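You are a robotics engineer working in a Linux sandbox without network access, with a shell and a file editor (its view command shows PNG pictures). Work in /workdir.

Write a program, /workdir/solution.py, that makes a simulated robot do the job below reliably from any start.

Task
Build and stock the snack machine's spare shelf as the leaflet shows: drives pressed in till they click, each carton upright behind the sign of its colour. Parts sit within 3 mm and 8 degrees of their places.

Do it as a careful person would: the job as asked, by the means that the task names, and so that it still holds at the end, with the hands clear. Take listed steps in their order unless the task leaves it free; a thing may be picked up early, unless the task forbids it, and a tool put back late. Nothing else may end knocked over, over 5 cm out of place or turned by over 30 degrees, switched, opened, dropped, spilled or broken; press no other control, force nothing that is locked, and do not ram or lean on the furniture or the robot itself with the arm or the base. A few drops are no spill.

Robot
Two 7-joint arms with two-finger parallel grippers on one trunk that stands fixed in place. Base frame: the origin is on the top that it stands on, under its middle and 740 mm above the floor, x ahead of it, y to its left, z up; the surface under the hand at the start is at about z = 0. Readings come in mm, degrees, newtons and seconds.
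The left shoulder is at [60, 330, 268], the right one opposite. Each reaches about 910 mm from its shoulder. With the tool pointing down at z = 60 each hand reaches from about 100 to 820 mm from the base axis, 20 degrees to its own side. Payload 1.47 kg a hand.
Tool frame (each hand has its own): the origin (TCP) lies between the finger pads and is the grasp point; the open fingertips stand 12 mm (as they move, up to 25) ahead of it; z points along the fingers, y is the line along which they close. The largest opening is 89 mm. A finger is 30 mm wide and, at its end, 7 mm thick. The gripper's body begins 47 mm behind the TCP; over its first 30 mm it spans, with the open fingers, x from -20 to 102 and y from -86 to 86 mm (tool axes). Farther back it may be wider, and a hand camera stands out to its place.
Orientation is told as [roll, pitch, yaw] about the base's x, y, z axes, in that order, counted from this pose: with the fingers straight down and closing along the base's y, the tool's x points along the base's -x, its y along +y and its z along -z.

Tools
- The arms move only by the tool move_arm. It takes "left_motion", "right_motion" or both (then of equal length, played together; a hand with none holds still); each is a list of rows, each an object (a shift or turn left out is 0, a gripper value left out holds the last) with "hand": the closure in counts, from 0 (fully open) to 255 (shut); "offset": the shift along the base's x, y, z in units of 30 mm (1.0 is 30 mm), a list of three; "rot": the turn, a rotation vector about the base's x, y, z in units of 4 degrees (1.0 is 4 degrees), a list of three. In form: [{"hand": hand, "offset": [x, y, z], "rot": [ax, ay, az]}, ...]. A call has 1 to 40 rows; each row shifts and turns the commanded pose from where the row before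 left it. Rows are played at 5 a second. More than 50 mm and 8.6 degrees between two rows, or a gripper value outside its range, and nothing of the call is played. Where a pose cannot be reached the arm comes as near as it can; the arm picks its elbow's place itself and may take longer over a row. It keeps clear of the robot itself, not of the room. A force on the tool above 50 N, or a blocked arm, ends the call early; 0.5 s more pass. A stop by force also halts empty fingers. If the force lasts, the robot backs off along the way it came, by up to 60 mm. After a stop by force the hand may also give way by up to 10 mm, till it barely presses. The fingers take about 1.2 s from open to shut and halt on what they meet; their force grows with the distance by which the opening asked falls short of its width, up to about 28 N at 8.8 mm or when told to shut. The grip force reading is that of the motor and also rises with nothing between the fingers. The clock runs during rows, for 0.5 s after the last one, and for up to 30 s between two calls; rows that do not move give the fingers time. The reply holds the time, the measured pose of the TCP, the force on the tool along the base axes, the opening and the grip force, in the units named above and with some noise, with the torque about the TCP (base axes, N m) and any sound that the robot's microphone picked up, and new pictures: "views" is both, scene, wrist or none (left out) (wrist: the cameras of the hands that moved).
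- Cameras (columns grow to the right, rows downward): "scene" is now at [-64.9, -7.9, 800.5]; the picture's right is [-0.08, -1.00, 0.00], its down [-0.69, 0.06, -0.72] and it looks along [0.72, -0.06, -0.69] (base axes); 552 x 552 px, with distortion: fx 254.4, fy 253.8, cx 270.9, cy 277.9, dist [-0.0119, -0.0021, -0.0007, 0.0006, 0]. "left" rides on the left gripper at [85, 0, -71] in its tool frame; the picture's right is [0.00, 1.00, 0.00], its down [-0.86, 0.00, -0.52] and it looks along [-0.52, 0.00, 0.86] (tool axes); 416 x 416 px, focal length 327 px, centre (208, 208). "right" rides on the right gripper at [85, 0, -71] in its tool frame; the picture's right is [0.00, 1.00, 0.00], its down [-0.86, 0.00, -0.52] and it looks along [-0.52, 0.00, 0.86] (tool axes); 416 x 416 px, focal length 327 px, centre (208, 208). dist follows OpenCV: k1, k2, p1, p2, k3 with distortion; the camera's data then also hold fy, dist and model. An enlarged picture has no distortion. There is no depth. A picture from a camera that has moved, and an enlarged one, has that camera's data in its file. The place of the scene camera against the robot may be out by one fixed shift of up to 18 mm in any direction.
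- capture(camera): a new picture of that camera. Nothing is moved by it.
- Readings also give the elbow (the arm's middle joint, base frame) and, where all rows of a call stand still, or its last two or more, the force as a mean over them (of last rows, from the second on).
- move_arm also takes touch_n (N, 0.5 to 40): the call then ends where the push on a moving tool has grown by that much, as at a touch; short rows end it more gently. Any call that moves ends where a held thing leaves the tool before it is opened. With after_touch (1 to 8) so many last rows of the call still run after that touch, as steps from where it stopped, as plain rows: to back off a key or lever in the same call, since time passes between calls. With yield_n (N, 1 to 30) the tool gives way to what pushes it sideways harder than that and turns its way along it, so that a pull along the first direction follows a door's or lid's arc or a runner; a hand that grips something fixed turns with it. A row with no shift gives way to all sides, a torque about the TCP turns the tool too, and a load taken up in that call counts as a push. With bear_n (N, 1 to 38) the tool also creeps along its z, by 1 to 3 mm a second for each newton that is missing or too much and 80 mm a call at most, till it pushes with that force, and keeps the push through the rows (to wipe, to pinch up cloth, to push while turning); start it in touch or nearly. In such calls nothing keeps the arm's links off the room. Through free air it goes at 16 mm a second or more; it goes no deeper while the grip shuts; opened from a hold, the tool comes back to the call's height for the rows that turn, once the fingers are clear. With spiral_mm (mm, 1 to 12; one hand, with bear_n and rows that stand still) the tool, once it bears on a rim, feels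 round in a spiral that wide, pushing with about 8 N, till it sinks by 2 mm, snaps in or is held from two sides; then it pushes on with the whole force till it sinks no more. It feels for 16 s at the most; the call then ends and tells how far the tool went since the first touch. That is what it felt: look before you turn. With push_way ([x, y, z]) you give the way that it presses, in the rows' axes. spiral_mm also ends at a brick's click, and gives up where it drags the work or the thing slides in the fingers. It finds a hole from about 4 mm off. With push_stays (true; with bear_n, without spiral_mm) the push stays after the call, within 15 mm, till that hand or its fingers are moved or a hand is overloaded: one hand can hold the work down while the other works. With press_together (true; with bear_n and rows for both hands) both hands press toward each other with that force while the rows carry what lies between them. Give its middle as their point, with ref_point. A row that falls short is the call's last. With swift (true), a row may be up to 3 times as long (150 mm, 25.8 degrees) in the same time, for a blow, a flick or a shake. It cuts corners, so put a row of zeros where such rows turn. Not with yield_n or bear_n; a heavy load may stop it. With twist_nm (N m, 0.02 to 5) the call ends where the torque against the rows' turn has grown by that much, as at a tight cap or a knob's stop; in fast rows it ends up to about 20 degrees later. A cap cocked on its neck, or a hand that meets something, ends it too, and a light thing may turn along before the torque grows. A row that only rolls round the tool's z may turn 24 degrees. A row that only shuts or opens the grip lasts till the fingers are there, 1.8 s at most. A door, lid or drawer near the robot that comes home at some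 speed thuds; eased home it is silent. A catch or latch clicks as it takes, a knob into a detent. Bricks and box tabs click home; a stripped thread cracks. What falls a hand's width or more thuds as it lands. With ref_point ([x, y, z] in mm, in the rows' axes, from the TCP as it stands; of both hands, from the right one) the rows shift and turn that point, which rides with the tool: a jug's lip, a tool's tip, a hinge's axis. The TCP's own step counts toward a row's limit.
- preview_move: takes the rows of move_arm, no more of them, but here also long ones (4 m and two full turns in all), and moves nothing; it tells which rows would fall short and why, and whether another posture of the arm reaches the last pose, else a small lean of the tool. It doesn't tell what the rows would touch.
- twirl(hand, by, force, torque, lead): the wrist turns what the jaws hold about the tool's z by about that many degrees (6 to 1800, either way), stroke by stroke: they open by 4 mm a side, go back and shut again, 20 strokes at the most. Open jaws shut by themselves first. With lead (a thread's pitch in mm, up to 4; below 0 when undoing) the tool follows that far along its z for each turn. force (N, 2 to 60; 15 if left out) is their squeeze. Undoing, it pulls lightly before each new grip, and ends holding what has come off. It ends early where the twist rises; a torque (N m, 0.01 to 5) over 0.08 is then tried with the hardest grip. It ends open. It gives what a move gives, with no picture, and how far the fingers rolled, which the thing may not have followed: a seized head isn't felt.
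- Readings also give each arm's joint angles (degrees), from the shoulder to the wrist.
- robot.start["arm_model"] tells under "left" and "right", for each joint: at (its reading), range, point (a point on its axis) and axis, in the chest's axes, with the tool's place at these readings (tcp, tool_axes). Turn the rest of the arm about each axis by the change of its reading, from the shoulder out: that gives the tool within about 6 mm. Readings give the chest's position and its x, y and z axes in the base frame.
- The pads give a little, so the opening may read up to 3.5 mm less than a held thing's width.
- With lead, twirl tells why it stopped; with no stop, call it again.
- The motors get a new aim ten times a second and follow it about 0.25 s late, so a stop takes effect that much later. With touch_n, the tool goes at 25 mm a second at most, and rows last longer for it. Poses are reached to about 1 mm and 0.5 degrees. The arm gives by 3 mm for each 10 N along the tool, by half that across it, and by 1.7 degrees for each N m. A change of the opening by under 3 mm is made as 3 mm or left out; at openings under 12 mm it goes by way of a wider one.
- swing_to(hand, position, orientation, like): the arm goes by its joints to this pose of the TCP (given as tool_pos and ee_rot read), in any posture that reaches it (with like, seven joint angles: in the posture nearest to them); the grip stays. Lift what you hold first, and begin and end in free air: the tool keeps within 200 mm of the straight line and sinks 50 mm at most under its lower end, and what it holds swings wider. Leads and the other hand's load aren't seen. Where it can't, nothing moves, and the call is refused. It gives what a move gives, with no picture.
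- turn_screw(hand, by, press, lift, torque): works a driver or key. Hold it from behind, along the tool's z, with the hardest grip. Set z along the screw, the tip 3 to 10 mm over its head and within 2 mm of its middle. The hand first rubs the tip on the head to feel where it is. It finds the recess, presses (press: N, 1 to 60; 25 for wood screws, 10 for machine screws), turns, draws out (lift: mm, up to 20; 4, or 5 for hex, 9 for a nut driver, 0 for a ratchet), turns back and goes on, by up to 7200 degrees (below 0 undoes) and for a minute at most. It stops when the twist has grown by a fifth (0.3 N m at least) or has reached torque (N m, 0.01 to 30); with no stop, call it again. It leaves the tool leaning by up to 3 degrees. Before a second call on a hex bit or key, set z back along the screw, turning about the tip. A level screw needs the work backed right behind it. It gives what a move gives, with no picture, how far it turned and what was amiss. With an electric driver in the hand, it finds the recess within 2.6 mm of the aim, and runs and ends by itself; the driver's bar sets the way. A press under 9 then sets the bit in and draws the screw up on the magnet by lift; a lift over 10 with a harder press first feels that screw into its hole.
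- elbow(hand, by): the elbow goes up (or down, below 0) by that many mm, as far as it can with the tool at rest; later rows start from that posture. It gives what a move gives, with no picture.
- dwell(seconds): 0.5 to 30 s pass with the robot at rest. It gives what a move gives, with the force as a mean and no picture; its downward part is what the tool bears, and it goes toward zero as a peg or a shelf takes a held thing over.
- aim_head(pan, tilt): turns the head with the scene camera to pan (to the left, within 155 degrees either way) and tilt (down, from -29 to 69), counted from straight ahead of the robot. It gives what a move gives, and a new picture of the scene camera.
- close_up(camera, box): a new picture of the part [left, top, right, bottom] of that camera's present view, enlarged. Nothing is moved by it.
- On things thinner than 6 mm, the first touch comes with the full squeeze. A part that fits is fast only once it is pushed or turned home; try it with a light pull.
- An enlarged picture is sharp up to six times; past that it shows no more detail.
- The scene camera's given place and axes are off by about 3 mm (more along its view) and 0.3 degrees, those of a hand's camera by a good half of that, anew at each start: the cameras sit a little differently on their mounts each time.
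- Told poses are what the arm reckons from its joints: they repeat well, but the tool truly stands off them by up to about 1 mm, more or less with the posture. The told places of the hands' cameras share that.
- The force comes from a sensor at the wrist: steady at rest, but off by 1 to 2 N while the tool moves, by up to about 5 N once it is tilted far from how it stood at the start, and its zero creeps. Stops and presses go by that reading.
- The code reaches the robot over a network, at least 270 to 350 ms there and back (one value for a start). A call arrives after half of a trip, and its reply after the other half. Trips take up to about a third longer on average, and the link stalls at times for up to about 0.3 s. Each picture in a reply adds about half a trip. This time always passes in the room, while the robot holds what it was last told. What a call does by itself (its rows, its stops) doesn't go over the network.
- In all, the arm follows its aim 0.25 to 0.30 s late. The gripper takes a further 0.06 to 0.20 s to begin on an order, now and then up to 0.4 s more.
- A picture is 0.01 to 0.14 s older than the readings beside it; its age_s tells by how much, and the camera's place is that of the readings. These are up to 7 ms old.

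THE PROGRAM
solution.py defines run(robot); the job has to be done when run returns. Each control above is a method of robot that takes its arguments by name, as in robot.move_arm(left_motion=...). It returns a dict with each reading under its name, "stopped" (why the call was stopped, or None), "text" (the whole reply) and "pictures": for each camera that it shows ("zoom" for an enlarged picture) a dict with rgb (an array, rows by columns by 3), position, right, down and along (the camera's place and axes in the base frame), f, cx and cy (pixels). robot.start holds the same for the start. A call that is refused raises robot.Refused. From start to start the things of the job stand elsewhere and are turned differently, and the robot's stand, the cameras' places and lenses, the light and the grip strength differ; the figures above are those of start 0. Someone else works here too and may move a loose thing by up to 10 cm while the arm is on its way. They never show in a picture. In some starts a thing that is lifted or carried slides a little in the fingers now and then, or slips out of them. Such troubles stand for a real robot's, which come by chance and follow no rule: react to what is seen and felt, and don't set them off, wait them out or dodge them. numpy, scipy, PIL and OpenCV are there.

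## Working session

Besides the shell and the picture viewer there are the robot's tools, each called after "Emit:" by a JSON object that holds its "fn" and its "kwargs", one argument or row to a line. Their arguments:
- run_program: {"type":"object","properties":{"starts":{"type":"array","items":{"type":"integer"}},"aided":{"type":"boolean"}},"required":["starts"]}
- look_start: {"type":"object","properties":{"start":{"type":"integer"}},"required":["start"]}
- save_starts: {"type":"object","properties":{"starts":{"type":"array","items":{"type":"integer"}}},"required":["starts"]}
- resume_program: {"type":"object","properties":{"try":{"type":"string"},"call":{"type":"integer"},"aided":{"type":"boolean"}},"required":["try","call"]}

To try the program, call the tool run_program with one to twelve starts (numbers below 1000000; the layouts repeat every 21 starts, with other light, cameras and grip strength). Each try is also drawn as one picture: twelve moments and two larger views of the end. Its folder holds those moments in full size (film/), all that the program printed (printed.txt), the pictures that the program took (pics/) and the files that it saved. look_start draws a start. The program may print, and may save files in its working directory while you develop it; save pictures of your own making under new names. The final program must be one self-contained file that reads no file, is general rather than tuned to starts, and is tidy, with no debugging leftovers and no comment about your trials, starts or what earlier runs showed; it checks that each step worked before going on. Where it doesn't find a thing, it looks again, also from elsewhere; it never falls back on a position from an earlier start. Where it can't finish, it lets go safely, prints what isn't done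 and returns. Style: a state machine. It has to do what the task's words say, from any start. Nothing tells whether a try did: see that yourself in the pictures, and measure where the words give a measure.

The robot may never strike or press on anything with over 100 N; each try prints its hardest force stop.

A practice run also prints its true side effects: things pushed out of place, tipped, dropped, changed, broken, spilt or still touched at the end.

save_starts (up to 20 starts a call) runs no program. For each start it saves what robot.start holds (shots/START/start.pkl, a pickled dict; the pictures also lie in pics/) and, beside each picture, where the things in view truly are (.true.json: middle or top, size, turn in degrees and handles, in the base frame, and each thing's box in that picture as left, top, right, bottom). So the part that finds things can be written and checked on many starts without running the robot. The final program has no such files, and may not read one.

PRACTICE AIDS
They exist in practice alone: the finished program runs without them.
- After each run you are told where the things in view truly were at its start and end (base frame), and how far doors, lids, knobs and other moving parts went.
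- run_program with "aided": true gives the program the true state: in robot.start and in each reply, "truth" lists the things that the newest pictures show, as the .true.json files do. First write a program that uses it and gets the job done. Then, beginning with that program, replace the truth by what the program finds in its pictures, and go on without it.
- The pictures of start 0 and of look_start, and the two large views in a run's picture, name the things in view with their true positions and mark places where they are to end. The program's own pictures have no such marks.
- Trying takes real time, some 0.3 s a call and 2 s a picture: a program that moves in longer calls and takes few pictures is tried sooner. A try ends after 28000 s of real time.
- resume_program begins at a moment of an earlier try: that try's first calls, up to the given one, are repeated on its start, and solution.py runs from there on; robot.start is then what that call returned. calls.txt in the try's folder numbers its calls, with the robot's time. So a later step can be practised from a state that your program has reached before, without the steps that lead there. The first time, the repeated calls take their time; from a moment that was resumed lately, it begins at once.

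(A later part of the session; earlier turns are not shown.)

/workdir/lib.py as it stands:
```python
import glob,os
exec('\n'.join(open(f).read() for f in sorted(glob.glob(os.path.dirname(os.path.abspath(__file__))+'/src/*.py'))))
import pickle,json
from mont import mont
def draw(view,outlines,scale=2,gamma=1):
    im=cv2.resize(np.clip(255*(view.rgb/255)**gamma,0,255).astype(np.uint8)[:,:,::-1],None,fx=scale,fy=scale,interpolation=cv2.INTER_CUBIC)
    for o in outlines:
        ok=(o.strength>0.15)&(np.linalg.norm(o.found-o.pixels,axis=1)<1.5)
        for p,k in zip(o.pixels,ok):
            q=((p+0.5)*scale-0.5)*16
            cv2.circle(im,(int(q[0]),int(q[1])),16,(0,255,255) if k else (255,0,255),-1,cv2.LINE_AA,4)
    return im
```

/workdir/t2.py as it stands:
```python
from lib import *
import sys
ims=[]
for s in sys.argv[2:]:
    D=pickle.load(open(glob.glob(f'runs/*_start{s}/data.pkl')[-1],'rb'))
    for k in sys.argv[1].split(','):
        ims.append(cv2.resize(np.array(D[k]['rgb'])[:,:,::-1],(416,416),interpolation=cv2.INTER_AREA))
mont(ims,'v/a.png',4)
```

View /workdir/v/a.png

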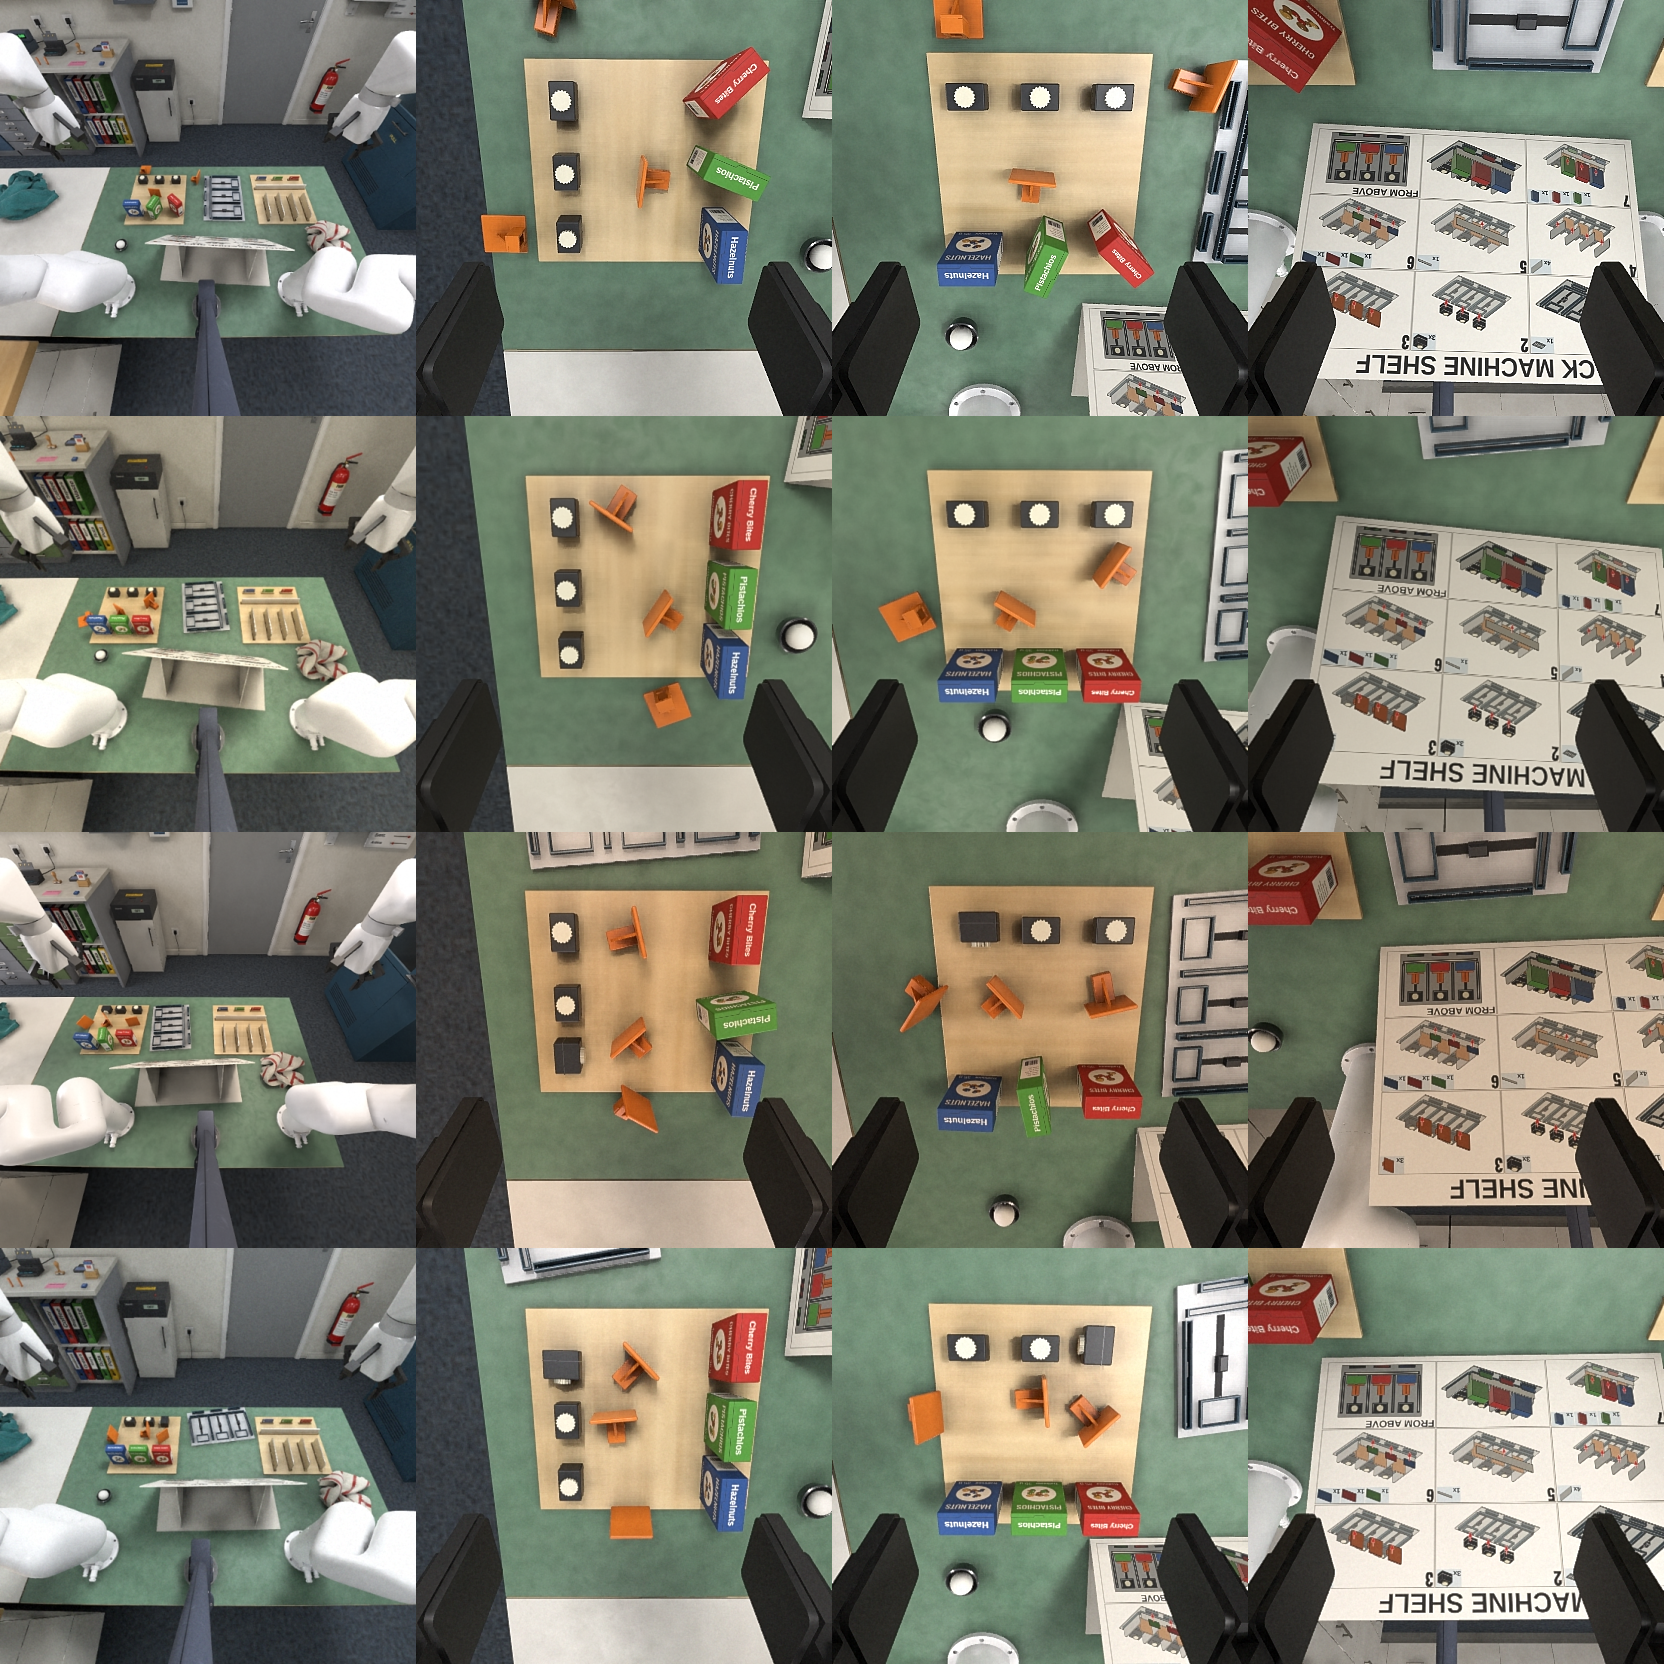

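```bash
cd /workdir && python t2.py s0,s1,s2,RA,L0,L1,L2,R1 2 14
```

```text
(no output)
```

View /workdir/v/a.png

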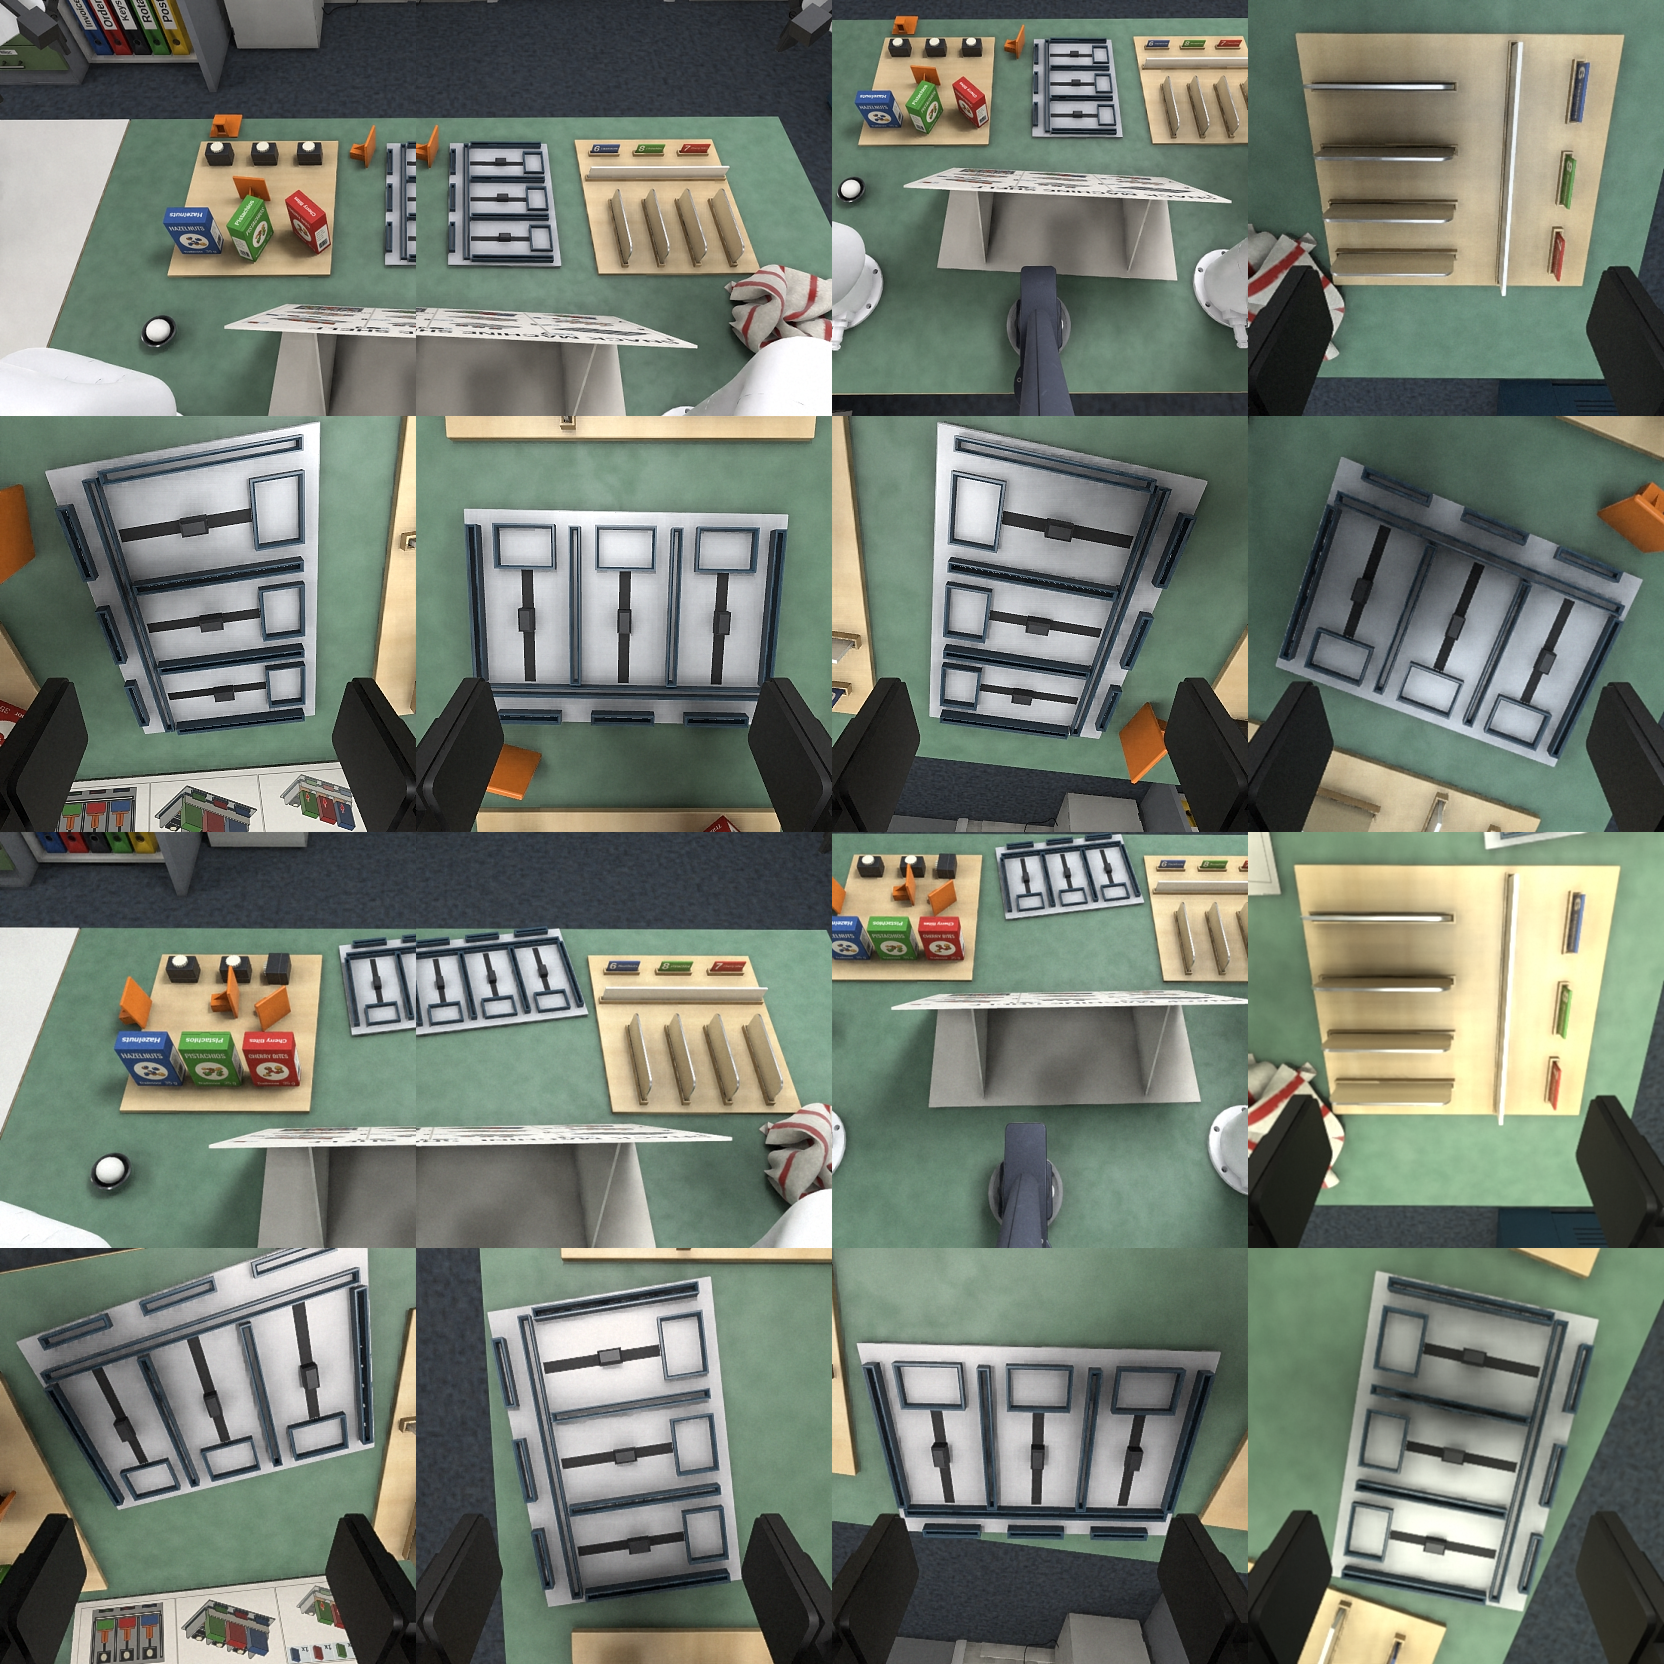

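Emit:
{"fn": "run_program", "kwargs": {
  "starts": [1,3,4,5,6,7,8,9,10,11,13,18],
  "aided": true
}}

```text
start 1: the program ran to its end; ended at 41 s after 17 calls; force stops 0; side effects: none; picture: runs/009_start1/film.png
truly, at the start (base frame, mm): snack shelf deck middle [502.0, 7.0, 10.0], turned 9.0 degrees; lane divider middle [420.0, -365.0, 32.0], turned 90.0 degrees; lane divider middle [420.0, -305.0, 32.0], turned 90.0 degrees; lane divider middle [420.0, -245.0, 32.0], turned 90.0 degrees; lane divider middle [420.0, -185.0, 32.0], turned 90.0 degrees; front guard middle [540.0, -275.0, 25.0], turned 90.0 degrees; blue lane sign middle [600.0, -190.0, 22.0], turned 90.0 degrees; red lane sign middle [600.0, -360.0, 22.0], turned 90.0 degrees; green lane sign middle [600.0, -275.0, 22.0], turned 90.0 degrees; orange snack pusher middle [460.0, 248.0, 39.0], turned -115.0 degrees; blue snack carton middle [395.0, 420.0, 56.0], turned 90.0 degrees; orange snack pusher middle [504.0, 335.0, 39.0], turned 90.0 degrees; red snack carton middle [395.0, 250.0, 56.0], turned 90.0 degrees; orange snack pusher middle [506.0, 421.0, 39.0], turned -53.0 degrees; green snack carton middle [395.0, 335.0, 56.0], turned 90.0 degrees; lane drive middle [590.0, 250.0, 28.0], turned 90.0 degrees
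truly, at the end (base frame, mm): snack shelf deck middle [502.0, 7.0, 10.0], turned 9.0 degrees; lane divider middle [420.0, -365.0, 32.0], turned 90.0 degrees; lane divider middle [420.0, -305.0, 32.0], turned 90.0 degrees; lane divider middle [420.0, -245.0, 32.0], turned 90.0 degrees; lane divider middle [420.0, -185.0, 32.0], turned 90.0 degrees; front guard middle [540.0, -275.0, 25.0], turned 90.0 degrees; blue lane sign middle [600.0, -190.0, 22.0], turned 90.0 degrees; red lane sign middle [600.0, -360.0, 22.0], turned 90.0 degrees; green lane sign middle [600.0, -275.0, 22.0], turned 90.0 degrees; orange snack pusher middle [460.0, 248.0, 39.0], turned -115.0 degrees; blue snack carton middle [395.0, 420.0, 56.0], turned 90.0 degrees; orange snack pusher middle [504.0, 335.0, 39.0], turned 90.0 degrees; red snack carton middle [395.0, 250.0, 56.0], turned 90.0 degrees; orange snack pusher middle [506.0, 421.0, 39.0], turned -53.0 degrees; green snack carton middle [395.0, 335.0, 56.0], turned 90.0 degrees; lane drive middle [590.0, 250.0, 28.0], turned 90.0 degrees

start 3: the program ran to its end; ended at 42 s after 17 calls; force stops 0; side effects: none; picture: runs/009_start3/film.png
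truly, at the start (base frame, mm): snack shelf deck middle [487.0, -51.0, 10.0], turned -171.0 degrees; lane divider middle [420.0, -465.0, 32.0], turned 90.0 degrees; lane divider middle [420.0, -405.0, 32.0], turned 90.0 degrees; lane divider middle [420.0, -345.0, 32.0], turned 90.0 degrees; lane divider middle [420.0, -285.0, 32.0], turned 90.0 degrees; front guard middle [540.0, -375.0, 25.0], turned 90.0 degrees; blue lane sign middle [600.0, -290.0, 22.0], turned 90.0 degrees; red lane sign middle [600.0, -460.0, 22.0], turned 90.0 degrees; green lane sign middle [600.0, -375.0, 22.0], turned 90.0 degrees; orange snack pusher middle [666.0, 176.0, 34.0], turned -11.0 degrees; blue snack carton middle [395.0, 320.0, 56.0], turned 90.0 degrees; orange snack pusher middle [505.0, 235.0, 39.0], turned 90.0 degrees; red snack carton middle [395.0, 150.0, 56.0], turned 90.0 degrees; orange snack pusher middle [522.0, 335.0, 39.0], turned 93.0 degrees; green snack carton middle [397.0, 219.0, 56.0], turned -178.0 degrees; lane drive middle [590.0, 150.0, 28.0], turned 90.0 degrees
truly, at the end (base frame, mm): snack shelf deck middle [487.0, -51.0, 10.0], turned -171.0 degrees; lane divider middle [420.0, -465.0, 32.0], turned 90.0 degrees; lane divider middle [420.0, -405.0, 32.0], turned 90.0 degrees; lane divider middle [420.0, -345.0, 32.0], turned 90.0 degrees; lane divider middle [420.0, -285.0, 32.0], turned 90.0 degrees; front guard middle [540.0, -375.0, 25.0], turned 90.0 degrees; blue lane sign middle [600.0, -290.0, 22.0], turned 90.0 degrees; red lane sign middle [600.0, -460.0, 22.0], turned 90.0 degrees; green lane sign middle [600.0, -375.0, 22.0], turned 90.0 degrees; orange snack pusher middle [666.0, 176.0, 34.0], turned -11.0 degrees; blue snack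 carton middle [395.0, 320.0, 56.0], turned 90.0 degrees; orange snack pusher middle [505.0, 235.0, 39.0], turned 90.0 degrees; red snack carton middle [395.0, 150.0, 56.0], turned 90.0 degrees; orange snack pusher middle [522.0, 335.0, 39.0], turned 93.0 degrees; green snack carton middle [397.0, 219.0, 56.0], turned -178.0 degrees; lane drive middle [590.0, 150.0, 28.0], turned 90.0 degrees

start 4: the program ran to its end; ended at 43 s after 17 calls; force stops 0; side effects: none; picture: runs/009_start4/film.png
truly, at the start (base frame, mm): snack shelf deck middle [487.0, -59.0, 10.0], turned 20.0 degrees; lane divider middle [420.0, -465.0, 32.0], turned 90.0 degrees; lane divider middle [420.0, -405.0, 32.0], turned 90.0 degrees; lane divider middle [420.0, -345.0, 32.0], turned 90.0 degrees; lane divider middle [420.0, -285.0, 32.0], turned 90.0 degrees; front guard middle [540.0, -375.0, 25.0], turned 90.0 degrees; blue lane sign middle [600.0, -290.0, 22.0], turned 90.0 degrees; red lane sign middle [600.0, -460.0, 22.0], turned 90.0 degrees; green lane sign middle [600.0, -375.0, 22.0], turned 90.0 degrees; orange snack pusher middle [504.0, 150.0, 39.0], turned 90.0 degrees; blue snack carton middle [395.0, 320.0, 56.0], turned 90.0 degrees; orange snack pusher middle [504.0, 235.0, 39.0], turned 90.0 degrees; red snack carton middle [395.0, 150.0, 56.0], turned 90.0 degrees; orange snack pusher middle [475.0, 356.0, 39.0], turned -160.0 degrees; green snack carton middle [395.0, 235.0, 56.0], turned 90.0 degrees; lane drive middle [599.0, 167.0, 23.0], turned -9.0 degrees
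truly, at the end (base frame, mm): snack shelf deck middle [487.0, -59.0, 10.0], turned 20.0 degrees; lane divider middle [420.0, -465.0, 32.0], turned 90.0 degrees; lane divider middle [420.0, -405.0, 32.0], turned 90.0 degrees; lane divider middle [420.0, -345.0, 32.0], turned 90.0 degrees; lane divider middle [420.0, -285.0, 32.0], turned 90.0 degrees; front guard middle [540.0, -375.0, 25.0], turned 90.0 degrees; blue lane sign middle [600.0, -290.0, 22.0], turned 90.0 degrees; red lane sign middle [600.0, -460.0, 22.0], turned 90.0 degrees; green lane sign middle [600.0, -375.0, 22.0], turned 90.0 degrees; orange snack pusher middle [504.0, 150.0, 39.0], turned 90.0 degrees; blue snack carton middle [395.0, 320.0, 56.0], turned 90.0 degrees; orange snack pusher middle [504.0, 235.0, 39.0], turned 90.0 degrees; red snack carton middle [395.0, 150.0, 56.0], turned 90.0 degrees; orange snack pusher middle [475.0, 356.0, 39.0], turned -160.0 degrees; green snack carton middle [395.0, 235.0, 56.0], turned 90.0 degrees; lane drive middle [599.0, 167.0, 23.0], turned -9.0 degrees

start 5: the program ran to its end; ended at 42 s after 17 calls; force stops 0; side effects: none; picture: runs/009_start5/film.png
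truly, at the start (base frame, mm): snack shelf deck middle [490.0, -72.0, 10.0], turned 94.0 degrees; lane divider middle [420.0, -465.0, 32.0], turned 90.0 degrees; lane divider middle [420.0, -405.0, 32.0], turned 90.0 degrees; lane divider middle [420.0, -345.0, 32.0], turned 90.0 degrees; lane divider middle [420.0, -285.0, 32.0], turned 90.0 degrees; front guard middle [540.0, -375.0, 25.0], turned 90.0 degrees; blue lane sign middle [600.0, -290.0, 22.0], turned 90.0 degrees; red lane sign middle [600.0, -460.0, 22.0], turned 90.0 degrees; green lane sign middle [600.0, -375.0, 22.0], turned 90.0 degrees; orange snack pusher middle [664.0, 165.0, 35.0], turned -133.0 degrees; blue snack carton middle [395.0, 320.0, 56.0], turned 90.0 degrees; orange snack pusher middle [505.0, 235.0, 39.0], turned 90.0 degrees; red snack carton middle [409.0, 142.0, 56.0], turned -90.0 degrees; orange snack pusher middle [465.0, 313.0, 39.0], turned 60.0 degrees; green snack carton middle [395.0, 235.0, 56.0], turned 90.0 degrees; lane drive middle [590.0, 150.0, 28.0], turned 90.0 degrees
truly, at the end (base frame, mm): snack shelf deck middle [490.0, -72.0, 10.0], turned 94.0 degrees; lane divider middle [420.0, -465.0, 32.0], turned 90.0 degrees; lane divider middle [420.0, -405.0, 32.0], turned 90.0 degrees; lane divider middle [420.0, -345.0, 32.0], turned 90.0 degrees; lane divider middle [420.0, -285.0, 32.0], turned 90.0 degrees; front guard middle [540.0, -375.0, 25.0], turned 90.0 degrees; blue lane sign middle [600.0, -290.0, 22.0], turned 90.0 degrees; red lane sign middle [600.0, -460.0, 22.0], turned 90.0 degrees; green lane sign middle [600.0, -375.0, 22.0], turned 90.0 degrees; orange snack pusher middle [664.0, 165.0, 35.0], turned -133.0 degrees; blue snack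 carton middle [395.0, 320.0, 56.0], turned 90.0 degrees; orange snack pusher middle [505.0, 235.0, 39.0], turned 90.0 degrees; red snack carton middle [409.0, 142.0, 56.0], turned -90.0 degrees; orange snack pusher middle [465.0, 313.0, 39.0], turned 60.0 degrees; green snack carton middle [395.0, 235.0, 56.0], turned 90.0 degrees; lane drive middle [590.0, 150.0, 28.0], turned 90.0 degrees

start 6: the program ran to its end; ended at 41 s after 17 calls; force stops 0; side effects: none; picture: runs/009_start6/film.png
truly, at the start (base frame, mm): snack shelf deck middle [471.0, 27.0, 10.0], turned 0.0 degrees; lane divider middle [420.0, -365.0, 32.0], turned 90.0 degrees; lane divider middle [420.0, -305.0, 32.0], turned 90.0 degrees; lane divider middle [420.0, -245.0, 32.0], turned 90.0 degrees; lane divider middle [420.0, -185.0, 32.0], turned 90.0 degrees; front guard middle [540.0, -275.0, 25.0], turned 90.0 degrees; blue lane sign middle [600.0, -190.0, 22.0], turned 90.0 degrees; red lane sign middle [600.0, -360.0, 22.0], turned 90.0 degrees; green lane sign middle [600.0, -275.0, 22.0], turned 90.0 degrees; orange snack pusher middle [464.0, 276.0, 39.0], turned 176.0 degrees; blue snack carton middle [385.0, 407.0, 56.0], turned 90.0 degrees; orange snack pusher middle [437.0, 449.0, 39.0], turned 82.0 degrees; red snack carton middle [385.0, 237.0, 56.0], turned 90.0 degrees; orange snack pusher middle [467.0, 345.0, 39.0], turned -69.0 degrees; green snack carton middle [385.0, 322.0, 56.0], turned 90.0 degrees; lane drive middle [580.0, 236.0, 28.0], turned 90.0 degrees
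truly, at the end (base frame, mm): snack shelf deck middle [471.0, 27.0, 10.0], turned 0.0 degrees; lane divider middle [420.0, -365.0, 32.0], turned 90.0 degrees; lane divider middle [420.0, -305.0, 32.0], turned 90.0 degrees; lane divider middle [420.0, -245.0, 32.0], turned 90.0 degrees; lane divider middle [420.0, -185.0, 32.0], turned 90.0 degrees; front guard middle [540.0, -275.0, 25.0], turned 90.0 degrees; blue lane sign middle [600.0, -190.0, 22.0], turned 90.0 degrees; red lane sign middle [600.0, -360.0, 22.0], turned 90.0 degrees; green lane sign middle [600.0, -275.0, 22.0], turned 90.0 degrees; orange snack pusher middle [464.0, 276.0, 39.0], turned 176.0 degrees; blue snack carton middle [385.0, 407.0, 56.0], turned 90.0 degrees; orange snack pusher middle [437.0, 449.0, 39.0], turned 82.0 degrees; red snack carton middle [385.0, 237.0, 56.0], turned 90.0 degrees; orange snack pusher middle [467.0, 345.0, 39.0], turned -69.0 degrees; green snack carton middle [385.0, 322.0, 56.0], turned 90.0 degrees; lane drive middle [580.0, 236.0, 28.0], turned 90.0 degrees

start 7: the program ran to its end; ended at 41 s after 17 calls; force stops 0; side effects: none; picture: runs/009_start7/film.png
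truly, at the start (base frame, mm): snack shelf deck middle [524.0, 31.0, 10.0], turned -81.0 degrees; lane divider middle [420.0, -365.0, 32.0], turned 90.0 degrees; lane divider middle [420.0, -305.0, 32.0], turned 90.0 degrees; lane divider middle [420.0, -245.0, 32.0], turned 90.0 degrees; lane divider middle [420.0, -185.0, 32.0], turned 90.0 degrees; front guard middle [540.0, -275.0, 25.0], turned 90.0 degrees; blue lane sign middle [600.0, -190.0, 22.0], turned 90.0 degrees; red lane sign middle [600.0, -360.0, 22.0], turned 90.0 degrees; green lane sign middle [600.0, -275.0, 22.0], turned 90.0 degrees; orange snack pusher middle [464.0, 253.0, 39.0], turned -133.0 degrees; blue snack carton middle [404.0, 426.0, 56.0], turned -136.0 degrees; orange snack pusher middle [466.0, 335.0, 39.0], turned 107.0 degrees; red snack carton middle [395.0, 250.0, 56.0], turned 90.0 degrees; orange snack pusher middle [496.0, 431.0, 39.0], turned 12.0 degrees; green snack carton middle [395.0, 335.0, 56.0], turned 90.0 degrees; lane drive middle [590.0, 250.0, 28.0], turned 90.0 degrees
truly, at the end (base frame, mm): snack shelf deck middle [524.0, 31.0, 10.0], turned -81.0 degrees; lane divider middle [420.0, -365.0, 32.0], turned 90.0 degrees; lane divider middle [420.0, -305.0, 32.0], turned 90.0 degrees; lane divider middle [420.0, -245.0, 32.0], turned 90.0 degrees; lane divider middle [420.0, -185.0, 32.0], turned 90.0 degrees; front guard middle [540.0, -275.0, 25.0], turned 90.0 degrees; blue lane sign middle [600.0, -190.0, 22.0], turned 90.0 degrees; red lane sign middle [600.0, -360.0, 22.0], turned 90.0 degrees; green lane sign middle [600.0, -275.0, 22.0], turned 90.0 degrees; orange snack pusher middle [464.0, 253.0, 39.0], turned -133.0 degrees; blue snack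 carton middle [404.0, 426.0, 56.0], turned -136.0 degrees; orange snack pusher middle [466.0, 335.0, 39.0], turned 107.0 degrees; red snack carton middle [395.0, 250.0, 56.0], turned 90.0 degrees; orange snack pusher middle [496.0, 431.0, 39.0], turned 12.0 degrees; green snack carton middle [395.0, 335.0, 56.0], turned 90.0 degrees; lane drive middle [590.0, 250.0, 28.0], turned 90.0 degrees

start 8: the program ran to its end; ended at 40 s after 17 calls; force stops 0; side effects: none; picture: runs/009_start8/film.png
truly, at the start (base frame, mm): snack shelf deck middle [483.0, -34.0, 10.0], turned -3.0 degrees; lane divider middle [420.0, -415.0, 32.0], turned 90.0 degrees; lane divider middle [420.0, -355.0, 32.0], turned 90.0 degrees; lane divider middle [420.0, -295.0, 32.0], turned 90.0 degrees; lane divider middle [420.0, -235.0, 32.0], turned 90.0 degrees; front guard middle [540.0, -325.0, 25.0], turned 90.0 degrees; blue lane sign middle [600.0, -240.0, 22.0], turned 90.0 degrees; red lane sign middle [600.0, -410.0, 22.0], turned 90.0 degrees; green lane sign middle [600.0, -325.0, 22.0], turned 90.0 degrees; orange snack pusher middle [457.0, 177.0, 39.0], turned 32.0 degrees; blue snack carton middle [395.0, 370.0, 56.0], turned 90.0 degrees; orange snack pusher middle [505.0, 285.0, 39.0], turned 90.0 degrees; red snack carton middle [395.0, 200.0, 56.0], turned 90.0 degrees; orange snack pusher middle [462.0, 412.0, 39.0], turned -120.0 degrees; green snack carton middle [395.0, 285.0, 56.0], turned 90.0 degrees; lane drive middle [575.0, 217.0, 23.0], turned -169.0 degrees
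truly, at the end (base frame, mm): snack shelf deck middle [483.0, -34.0, 10.0], turned -3.0 degrees; lane divider middle [420.0, -415.0, 32.0], turned 90.0 degrees; lane divider middle [420.0, -355.0, 32.0], turned 90.0 degrees; lane divider middle [420.0, -295.0, 32.0], turned 90.0 degrees; lane divider middle [420.0, -235.0, 32.0], turned 90.0 degrees; front guard middle [540.0, -325.0, 25.0], turned 90.0 degrees; blue lane sign middle [600.0, -240.0, 22.0], turned 90.0 degrees; red lane sign middle [600.0, -410.0, 22.0], turned 90.0 degrees; green lane sign middle [600.0, -325.0, 22.0], turned 90.0 degrees; orange snack pusher middle [457.0, 177.0, 39.0], turned 32.0 degrees; blue snack carton middle [395.0, 370.0, 56.0], turned 90.0 degrees; orange snack pusher middle [505.0, 285.0, 39.0], turned 90.0 degrees; red snack carton middle [395.0, 200.0, 56.0], turned 90.0 degrees; orange snack pusher middle [462.0, 412.0, 39.0], turned -120.0 degrees; green snack carton middle [395.0, 285.0, 56.0], turned 90.0 degrees; lane drive middle [575.0, 217.0, 23.0], turned -169.0 degrees

start 9: the program ran to its end; ended at 40 s after 17 calls; force stops 0; side effects: none; picture: runs/009_start9/film.png
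truly, at the start (base frame, mm): snack shelf deck middle [489.0, -113.0, 10.0], turned -2.0 degrees; lane divider middle [420.0, -465.0, 32.0], turned 90.0 degrees; lane divider middle [420.0, -405.0, 32.0], turned 90.0 degrees; lane divider middle [420.0, -345.0, 32.0], turned 90.0 degrees; lane divider middle [420.0, -285.0, 32.0], turned 90.0 degrees; front guard middle [540.0, -375.0, 25.0], turned 90.0 degrees; blue lane sign middle [600.0, -290.0, 22.0], turned 90.0 degrees; red lane sign middle [600.0, -460.0, 22.0], turned 90.0 degrees; green lane sign middle [600.0, -375.0, 22.0], turned 90.0 degrees; orange snack pusher middle [509.0, 96.0, 39.0], turned -141.0 degrees; blue snack carton middle [395.0, 320.0, 56.0], turned 90.0 degrees; orange snack pusher middle [505.0, 235.0, 39.0], turned 90.0 degrees; red snack carton middle [395.0, 150.0, 56.0], turned 90.0 degrees; orange snack pusher middle [448.0, 323.0, 39.0], turned -83.0 degrees; green snack carton middle [395.0, 235.0, 56.0], turned 90.0 degrees; lane drive middle [604.0, 141.0, 23.0], turned -19.0 degrees
truly, at the end (base frame, mm): snack shelf deck middle [489.0, -113.0, 10.0], turned -2.0 degrees; lane divider middle [420.0, -465.0, 32.0], turned 90.0 degrees; lane divider middle [420.0, -405.0, 32.0], turned 90.0 degrees; lane divider middle [420.0, -345.0, 32.0], turned 90.0 degrees; lane divider middle [420.0, -285.0, 32.0], turned 90.0 degrees; front guard middle [540.0, -375.0, 25.0], turned 90.0 degrees; blue lane sign middle [600.0, -290.0, 22.0], turned 90.0 degrees; red lane sign middle [600.0, -460.0, 22.0], turned 90.0 degrees; green lane sign middle [600.0, -375.0, 22.0], turned 90.0 degrees; orange snack pusher middle [509.0, 96.0, 39.0], turned -141.0 degrees; blue snack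 carton middle [395.0, 320.0, 56.0], turned 90.0 degrees; orange snack pusher middle [505.0, 235.0, 39.0], turned 90.0 degrees; red snack carton middle [395.0, 150.0, 56.0], turned 90.0 degrees; orange snack pusher middle [448.0, 323.0, 39.0], turned -83.0 degrees; green snack carton middle [395.0, 235.0, 56.0], turned 90.0 degrees; lane drive middle [604.0, 141.0, 23.0], turned -19.0 degrees

start 10: the program ran to its end; ended at 43 s after 17 calls; force stops 0; side effects: none; picture: runs/009_start10/film.png
truly, at the start (base frame, mm): snack shelf deck middle [458.0, 25.0, 10.0], turned 94.0 degrees; lane divider middle [420.0, -365.0, 32.0], turned 90.0 degrees; lane divider middle [420.0, -305.0, 32.0], turned 90.0 degrees; lane divider middle [420.0, -245.0, 32.0], turned 90.0 degrees; lane divider middle [420.0, -185.0, 32.0], turned 90.0 degrees; front guard middle [540.0, -275.0, 25.0], turned 90.0 degrees; blue lane sign middle [600.0, -190.0, 22.0], turned 90.0 degrees; red lane sign middle [600.0, -360.0, 22.0], turned 90.0 degrees; green lane sign middle [600.0, -275.0, 22.0], turned 90.0 degrees; orange snack pusher middle [519.0, 218.0, 39.0], turned 16.0 degrees; blue snack carton middle [395.0, 420.0, 56.0], turned 90.0 degrees; orange snack pusher middle [505.0, 335.0, 39.0], turned 90.0 degrees; red snack carton middle [395.0, 250.0, 56.0], turned 90.0 degrees; orange snack pusher middle [505.0, 420.0, 39.0], turned 90.0 degrees; green snack carton middle [395.0, 335.0, 56.0], turned 90.0 degrees; lane drive middle [590.0, 250.0, 28.0], turned 90.0 degrees
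truly, at the end (base frame, mm): snack shelf deck middle [458.0, 25.0, 10.0], turned 94.0 degrees; lane divider middle [420.0, -365.0, 32.0], turned 90.0 degrees; lane divider middle [420.0, -305.0, 32.0], turned 90.0 degrees; lane divider middle [420.0, -245.0, 32.0], turned 90.0 degrees; lane divider middle [420.0, -185.0, 32.0], turned 90.0 degrees; front guard middle [540.0, -275.0, 25.0], turned 90.0 degrees; blue lane sign middle [600.0, -190.0, 22.0], turned 90.0 degrees; red lane sign middle [600.0, -360.0, 22.0], turned 90.0 degrees; green lane sign middle [600.0, -275.0, 22.0], turned 90.0 degrees; orange snack pusher middle [519.0, 218.0, 39.0], turned 16.0 degrees; blue snack carton middle [395.0, 420.0, 56.0], turned 90.0 degrees; orange snack pusher middle [505.0, 335.0, 39.0], turned 90.0 degrees; red snack carton middle [395.0, 250.0, 56.0], turned 90.0 degrees; orange snack pusher middle [505.0, 420.0, 39.0], turned 90.0 degrees; green snack carton middle [395.0, 335.0, 56.0], turned 90.0 degrees; lane drive middle [590.0, 250.0, 28.0], turned 90.0 degrees

start 11: the program ran to its end; ended at 41 s after 17 calls; force stops 0; side effects: none; picture: runs/009_start11/film.png
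truly, at the start (base frame, mm): snack shelf deck middle [532.0, -21.0, 10.0], turned -86.0 degrees; lane divider middle [420.0, -415.0, 32.0], turned 90.0 degrees; lane divider middle [420.0, -355.0, 32.0], turned 90.0 degrees; lane divider middle [420.0, -295.0, 32.0], turned 90.0 degrees; lane divider middle [420.0, -235.0, 32.0], turned 90.0 degrees; front guard middle [540.0, -325.0, 25.0], turned 90.0 degrees; blue lane sign middle [600.0, -240.0, 22.0], turned 90.0 degrees; red lane sign middle [600.0, -410.0, 22.0], turned 90.0 degrees; green lane sign middle [600.0, -325.0, 22.0], turned 90.0 degrees; orange snack pusher middle [536.0, 213.0, 39.0], turned 87.0 degrees; blue snack carton middle [409.0, 385.0, 56.0], turned 1.0 degrees; orange snack pusher middle [505.0, 285.0, 39.0], turned 90.0 degrees; red snack carton middle [395.0, 200.0, 56.0], turned 90.0 degrees; orange snack pusher middle [445.0, 310.0, 39.0], turned 87.0 degrees; green snack carton middle [395.0, 285.0, 56.0], turned 90.0 degrees; lane drive middle [592.0, 217.0, 23.0], turned -177.0 degrees
truly, at the end (base frame, mm): snack shelf deck middle [532.0, -21.0, 10.0], turned -86.0 degrees; lane divider middle [420.0, -415.0, 32.0], turned 90.0 degrees; lane divider middle [420.0, -355.0, 32.0], turned 90.0 degrees; lane divider middle [420.0, -295.0, 32.0], turned 90.0 degrees; lane divider middle [420.0, -235.0, 32.0], turned 90.0 degrees; front guard middle [540.0, -325.0, 25.0], turned 90.0 degrees; blue lane sign middle [600.0, -240.0, 22.0], turned 90.0 degrees; red lane sign middle [600.0, -410.0, 22.0], turned 90.0 degrees; green lane sign middle [600.0, -325.0, 22.0], turned 90.0 degrees; orange snack pusher middle [536.0, 213.0, 39.0], turned 87.0 degrees; blue snack carton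 middle [409.0, 385.0, 56.0], turned 1.0 degrees; orange snack pusher middle [505.0, 285.0, 39.0], turned 90.0 degrees; red snack carton middle [395.0, 200.0, 56.0], turned 90.0 degrees; orange snack pusher middle [445.0, 310.0, 39.0], turned 87.0 degrees; green snack carton middle [395.0, 285.0, 56.0], turned 90.0 degrees; lane drive middle [592.0, 217.0, 23.0], turned -177.0 degrees

start 13: the program ran to its end; ended at 40 s after 17 calls; force stops 0; side effects: none; picture: runs/009_start13/film.png
truly, at the start (base frame, mm): snack shelf deck middle [439.0, -75.0, 10.0], turned 87.0 degrees; lane divider middle [420.0, -465.0, 32.0], turned 90.0 degrees; lane divider middle [420.0, -405.0, 32.0], turned 90.0 degrees; lane divider middle [420.0, -345.0, 32.0], turned 90.0 degrees; lane divider middle [420.0, -285.0, 32.0], turned 90.0 degrees; front guard middle [540.0, -375.0, 25.0], turned 90.0 degrees; blue lane sign middle [600.0, -290.0, 22.0], turned 90.0 degrees; red lane sign middle [600.0, -460.0, 22.0], turned 90.0 degrees; green lane sign middle [600.0, -375.0, 22.0], turned 90.0 degrees; orange snack pusher middle [619.0, 10.0, 31.0], turned 17.0 degrees; blue snack carton middle [395.0, 320.0, 56.0], turned 90.0 degrees; orange snack pusher middle [503.0, 308.0, 39.0], turned 125.0 degrees; red snack carton middle [395.0, 150.0, 56.0], turned 90.0 degrees; orange snack pusher middle [657.0, 250.0, 36.0], turned -119.0 degrees; green snack carton middle [395.0, 235.0, 56.0], turned 90.0 degrees; lane drive middle [607.0, 167.0, 23.0], turned -1.0 degrees
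truly, at the end (base frame, mm): snack shelf deck middle [439.0, -75.0, 10.0], turned 87.0 degrees; lane divider middle [420.0, -465.0, 32.0], turned 90.0 degrees; lane divider middle [420.0, -405.0, 32.0], turned 90.0 degrees; lane divider middle [420.0, -345.0, 32.0], turned 90.0 degrees; lane divider middle [420.0, -285.0, 32.0], turned 90.0 degrees; front guard middle [540.0, -375.0, 25.0], turned 90.0 degrees; blue lane sign middle [600.0, -290.0, 22.0], turned 90.0 degrees; red lane sign middle [600.0, -460.0, 22.0], turned 90.0 degrees; green lane sign middle [600.0, -375.0, 22.0], turned 90.0 degrees; orange snack pusher middle [619.0, 10.0, 31.0], turned 17.0 degrees; blue snack carton middle [395.0, 320.0, 56.0], turned 90.0 degrees; orange snack pusher middle [503.0, 308.0, 39.0], turned 125.0 degrees; red snack carton middle [395.0, 150.0, 56.0], turned 90.0 degrees; orange snack pusher middle [657.0, 250.0, 36.0], turned -119.0 degrees; green snack carton middle [395.0, 235.0, 56.0], turned 90.0 degrees; lane drive middle [607.0, 167.0, 23.0], turned -1.0 degrees

start 18: the program ran to its end; ended at 42 s after 17 calls; force stops 0; side effects: none; picture: runs/009_start18/film.png
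truly, at the start (base frame, mm): snack shelf deck middle [506.0, -93.0, 10.0], turned -7.0 degrees; lane divider middle [420.0, -465.0, 32.0], turned 90.0 degrees; lane divider middle [420.0, -405.0, 32.0], turned 90.0 degrees; lane divider middle [420.0, -345.0, 32.0], turned 90.0 degrees; lane divider middle [420.0, -285.0, 32.0], turned 90.0 degrees; front guard middle [540.0, -375.0, 25.0], turned 90.0 degrees; blue lane sign middle [600.0, -290.0, 22.0], turned 90.0 degrees; red lane sign middle [600.0, -460.0, 22.0], turned 90.0 degrees; green lane sign middle [600.0, -375.0, 22.0], turned 90.0 degrees; orange snack pusher middle [657.0, 185.0, 35.0], turned 46.0 degrees; blue snack carton middle [393.0, 293.0, 56.0], turned 88.0 degrees; orange snack pusher middle [477.0, 231.0, 39.0], turned 151.0 degrees; red snack carton middle [388.0, 123.0, 56.0], turned 88.0 degrees; orange snack pusher middle [495.0, 324.0, 39.0], turned 93.0 degrees; green snack carton middle [390.0, 208.0, 56.0], turned 88.0 degrees; lane drive middle [583.0, 117.0, 28.0], turned 88.0 degrees
truly, at the end (base frame, mm): snack shelf deck middle [506.0, -93.0, 10.0], turned -7.0 degrees; lane divider middle [420.0, -465.0, 32.0], turned 90.0 degrees; lane divider middle [420.0, -405.0, 32.0], turned 90.0 degrees; lane divider middle [420.0, -345.0, 32.0], turned 90.0 degrees; lane divider middle [420.0, -285.0, 32.0], turned 90.0 degrees; front guard middle [540.0, -375.0, 25.0], turned 90.0 degrees; blue lane sign middle [600.0, -290.0, 22.0], turned 90.0 degrees; red lane sign middle [600.0, -460.0, 22.0], turned 90.0 degrees; green lane sign middle [600.0, -375.0, 22.0], turned 90.0 degrees; orange snack pusher middle [657.0, 185.0, 35.0], turned 46.0 degrees; blue snack carton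 middle [393.0, 293.0, 56.0], turned 88.0 degrees; orange snack pusher middle [477.0, 231.0, 39.0], turned 151.0 degrees; red snack carton middle [388.0, 123.0, 56.0], turned 88.0 degrees; orange snack pusher middle [495.0, 324.0, 39.0], turned 93.0 degrees; green snack carton middle [390.0, 208.0, 56.0], turned 88.0 degrees; lane drive middle [583.0, 117.0, 28.0], turned 88.0 degrees
```

```bash
cd /workdir && python t2.py LB 1 3 4 5 6 7 8 9 10 11 13 18
```

```text
(no output)
```

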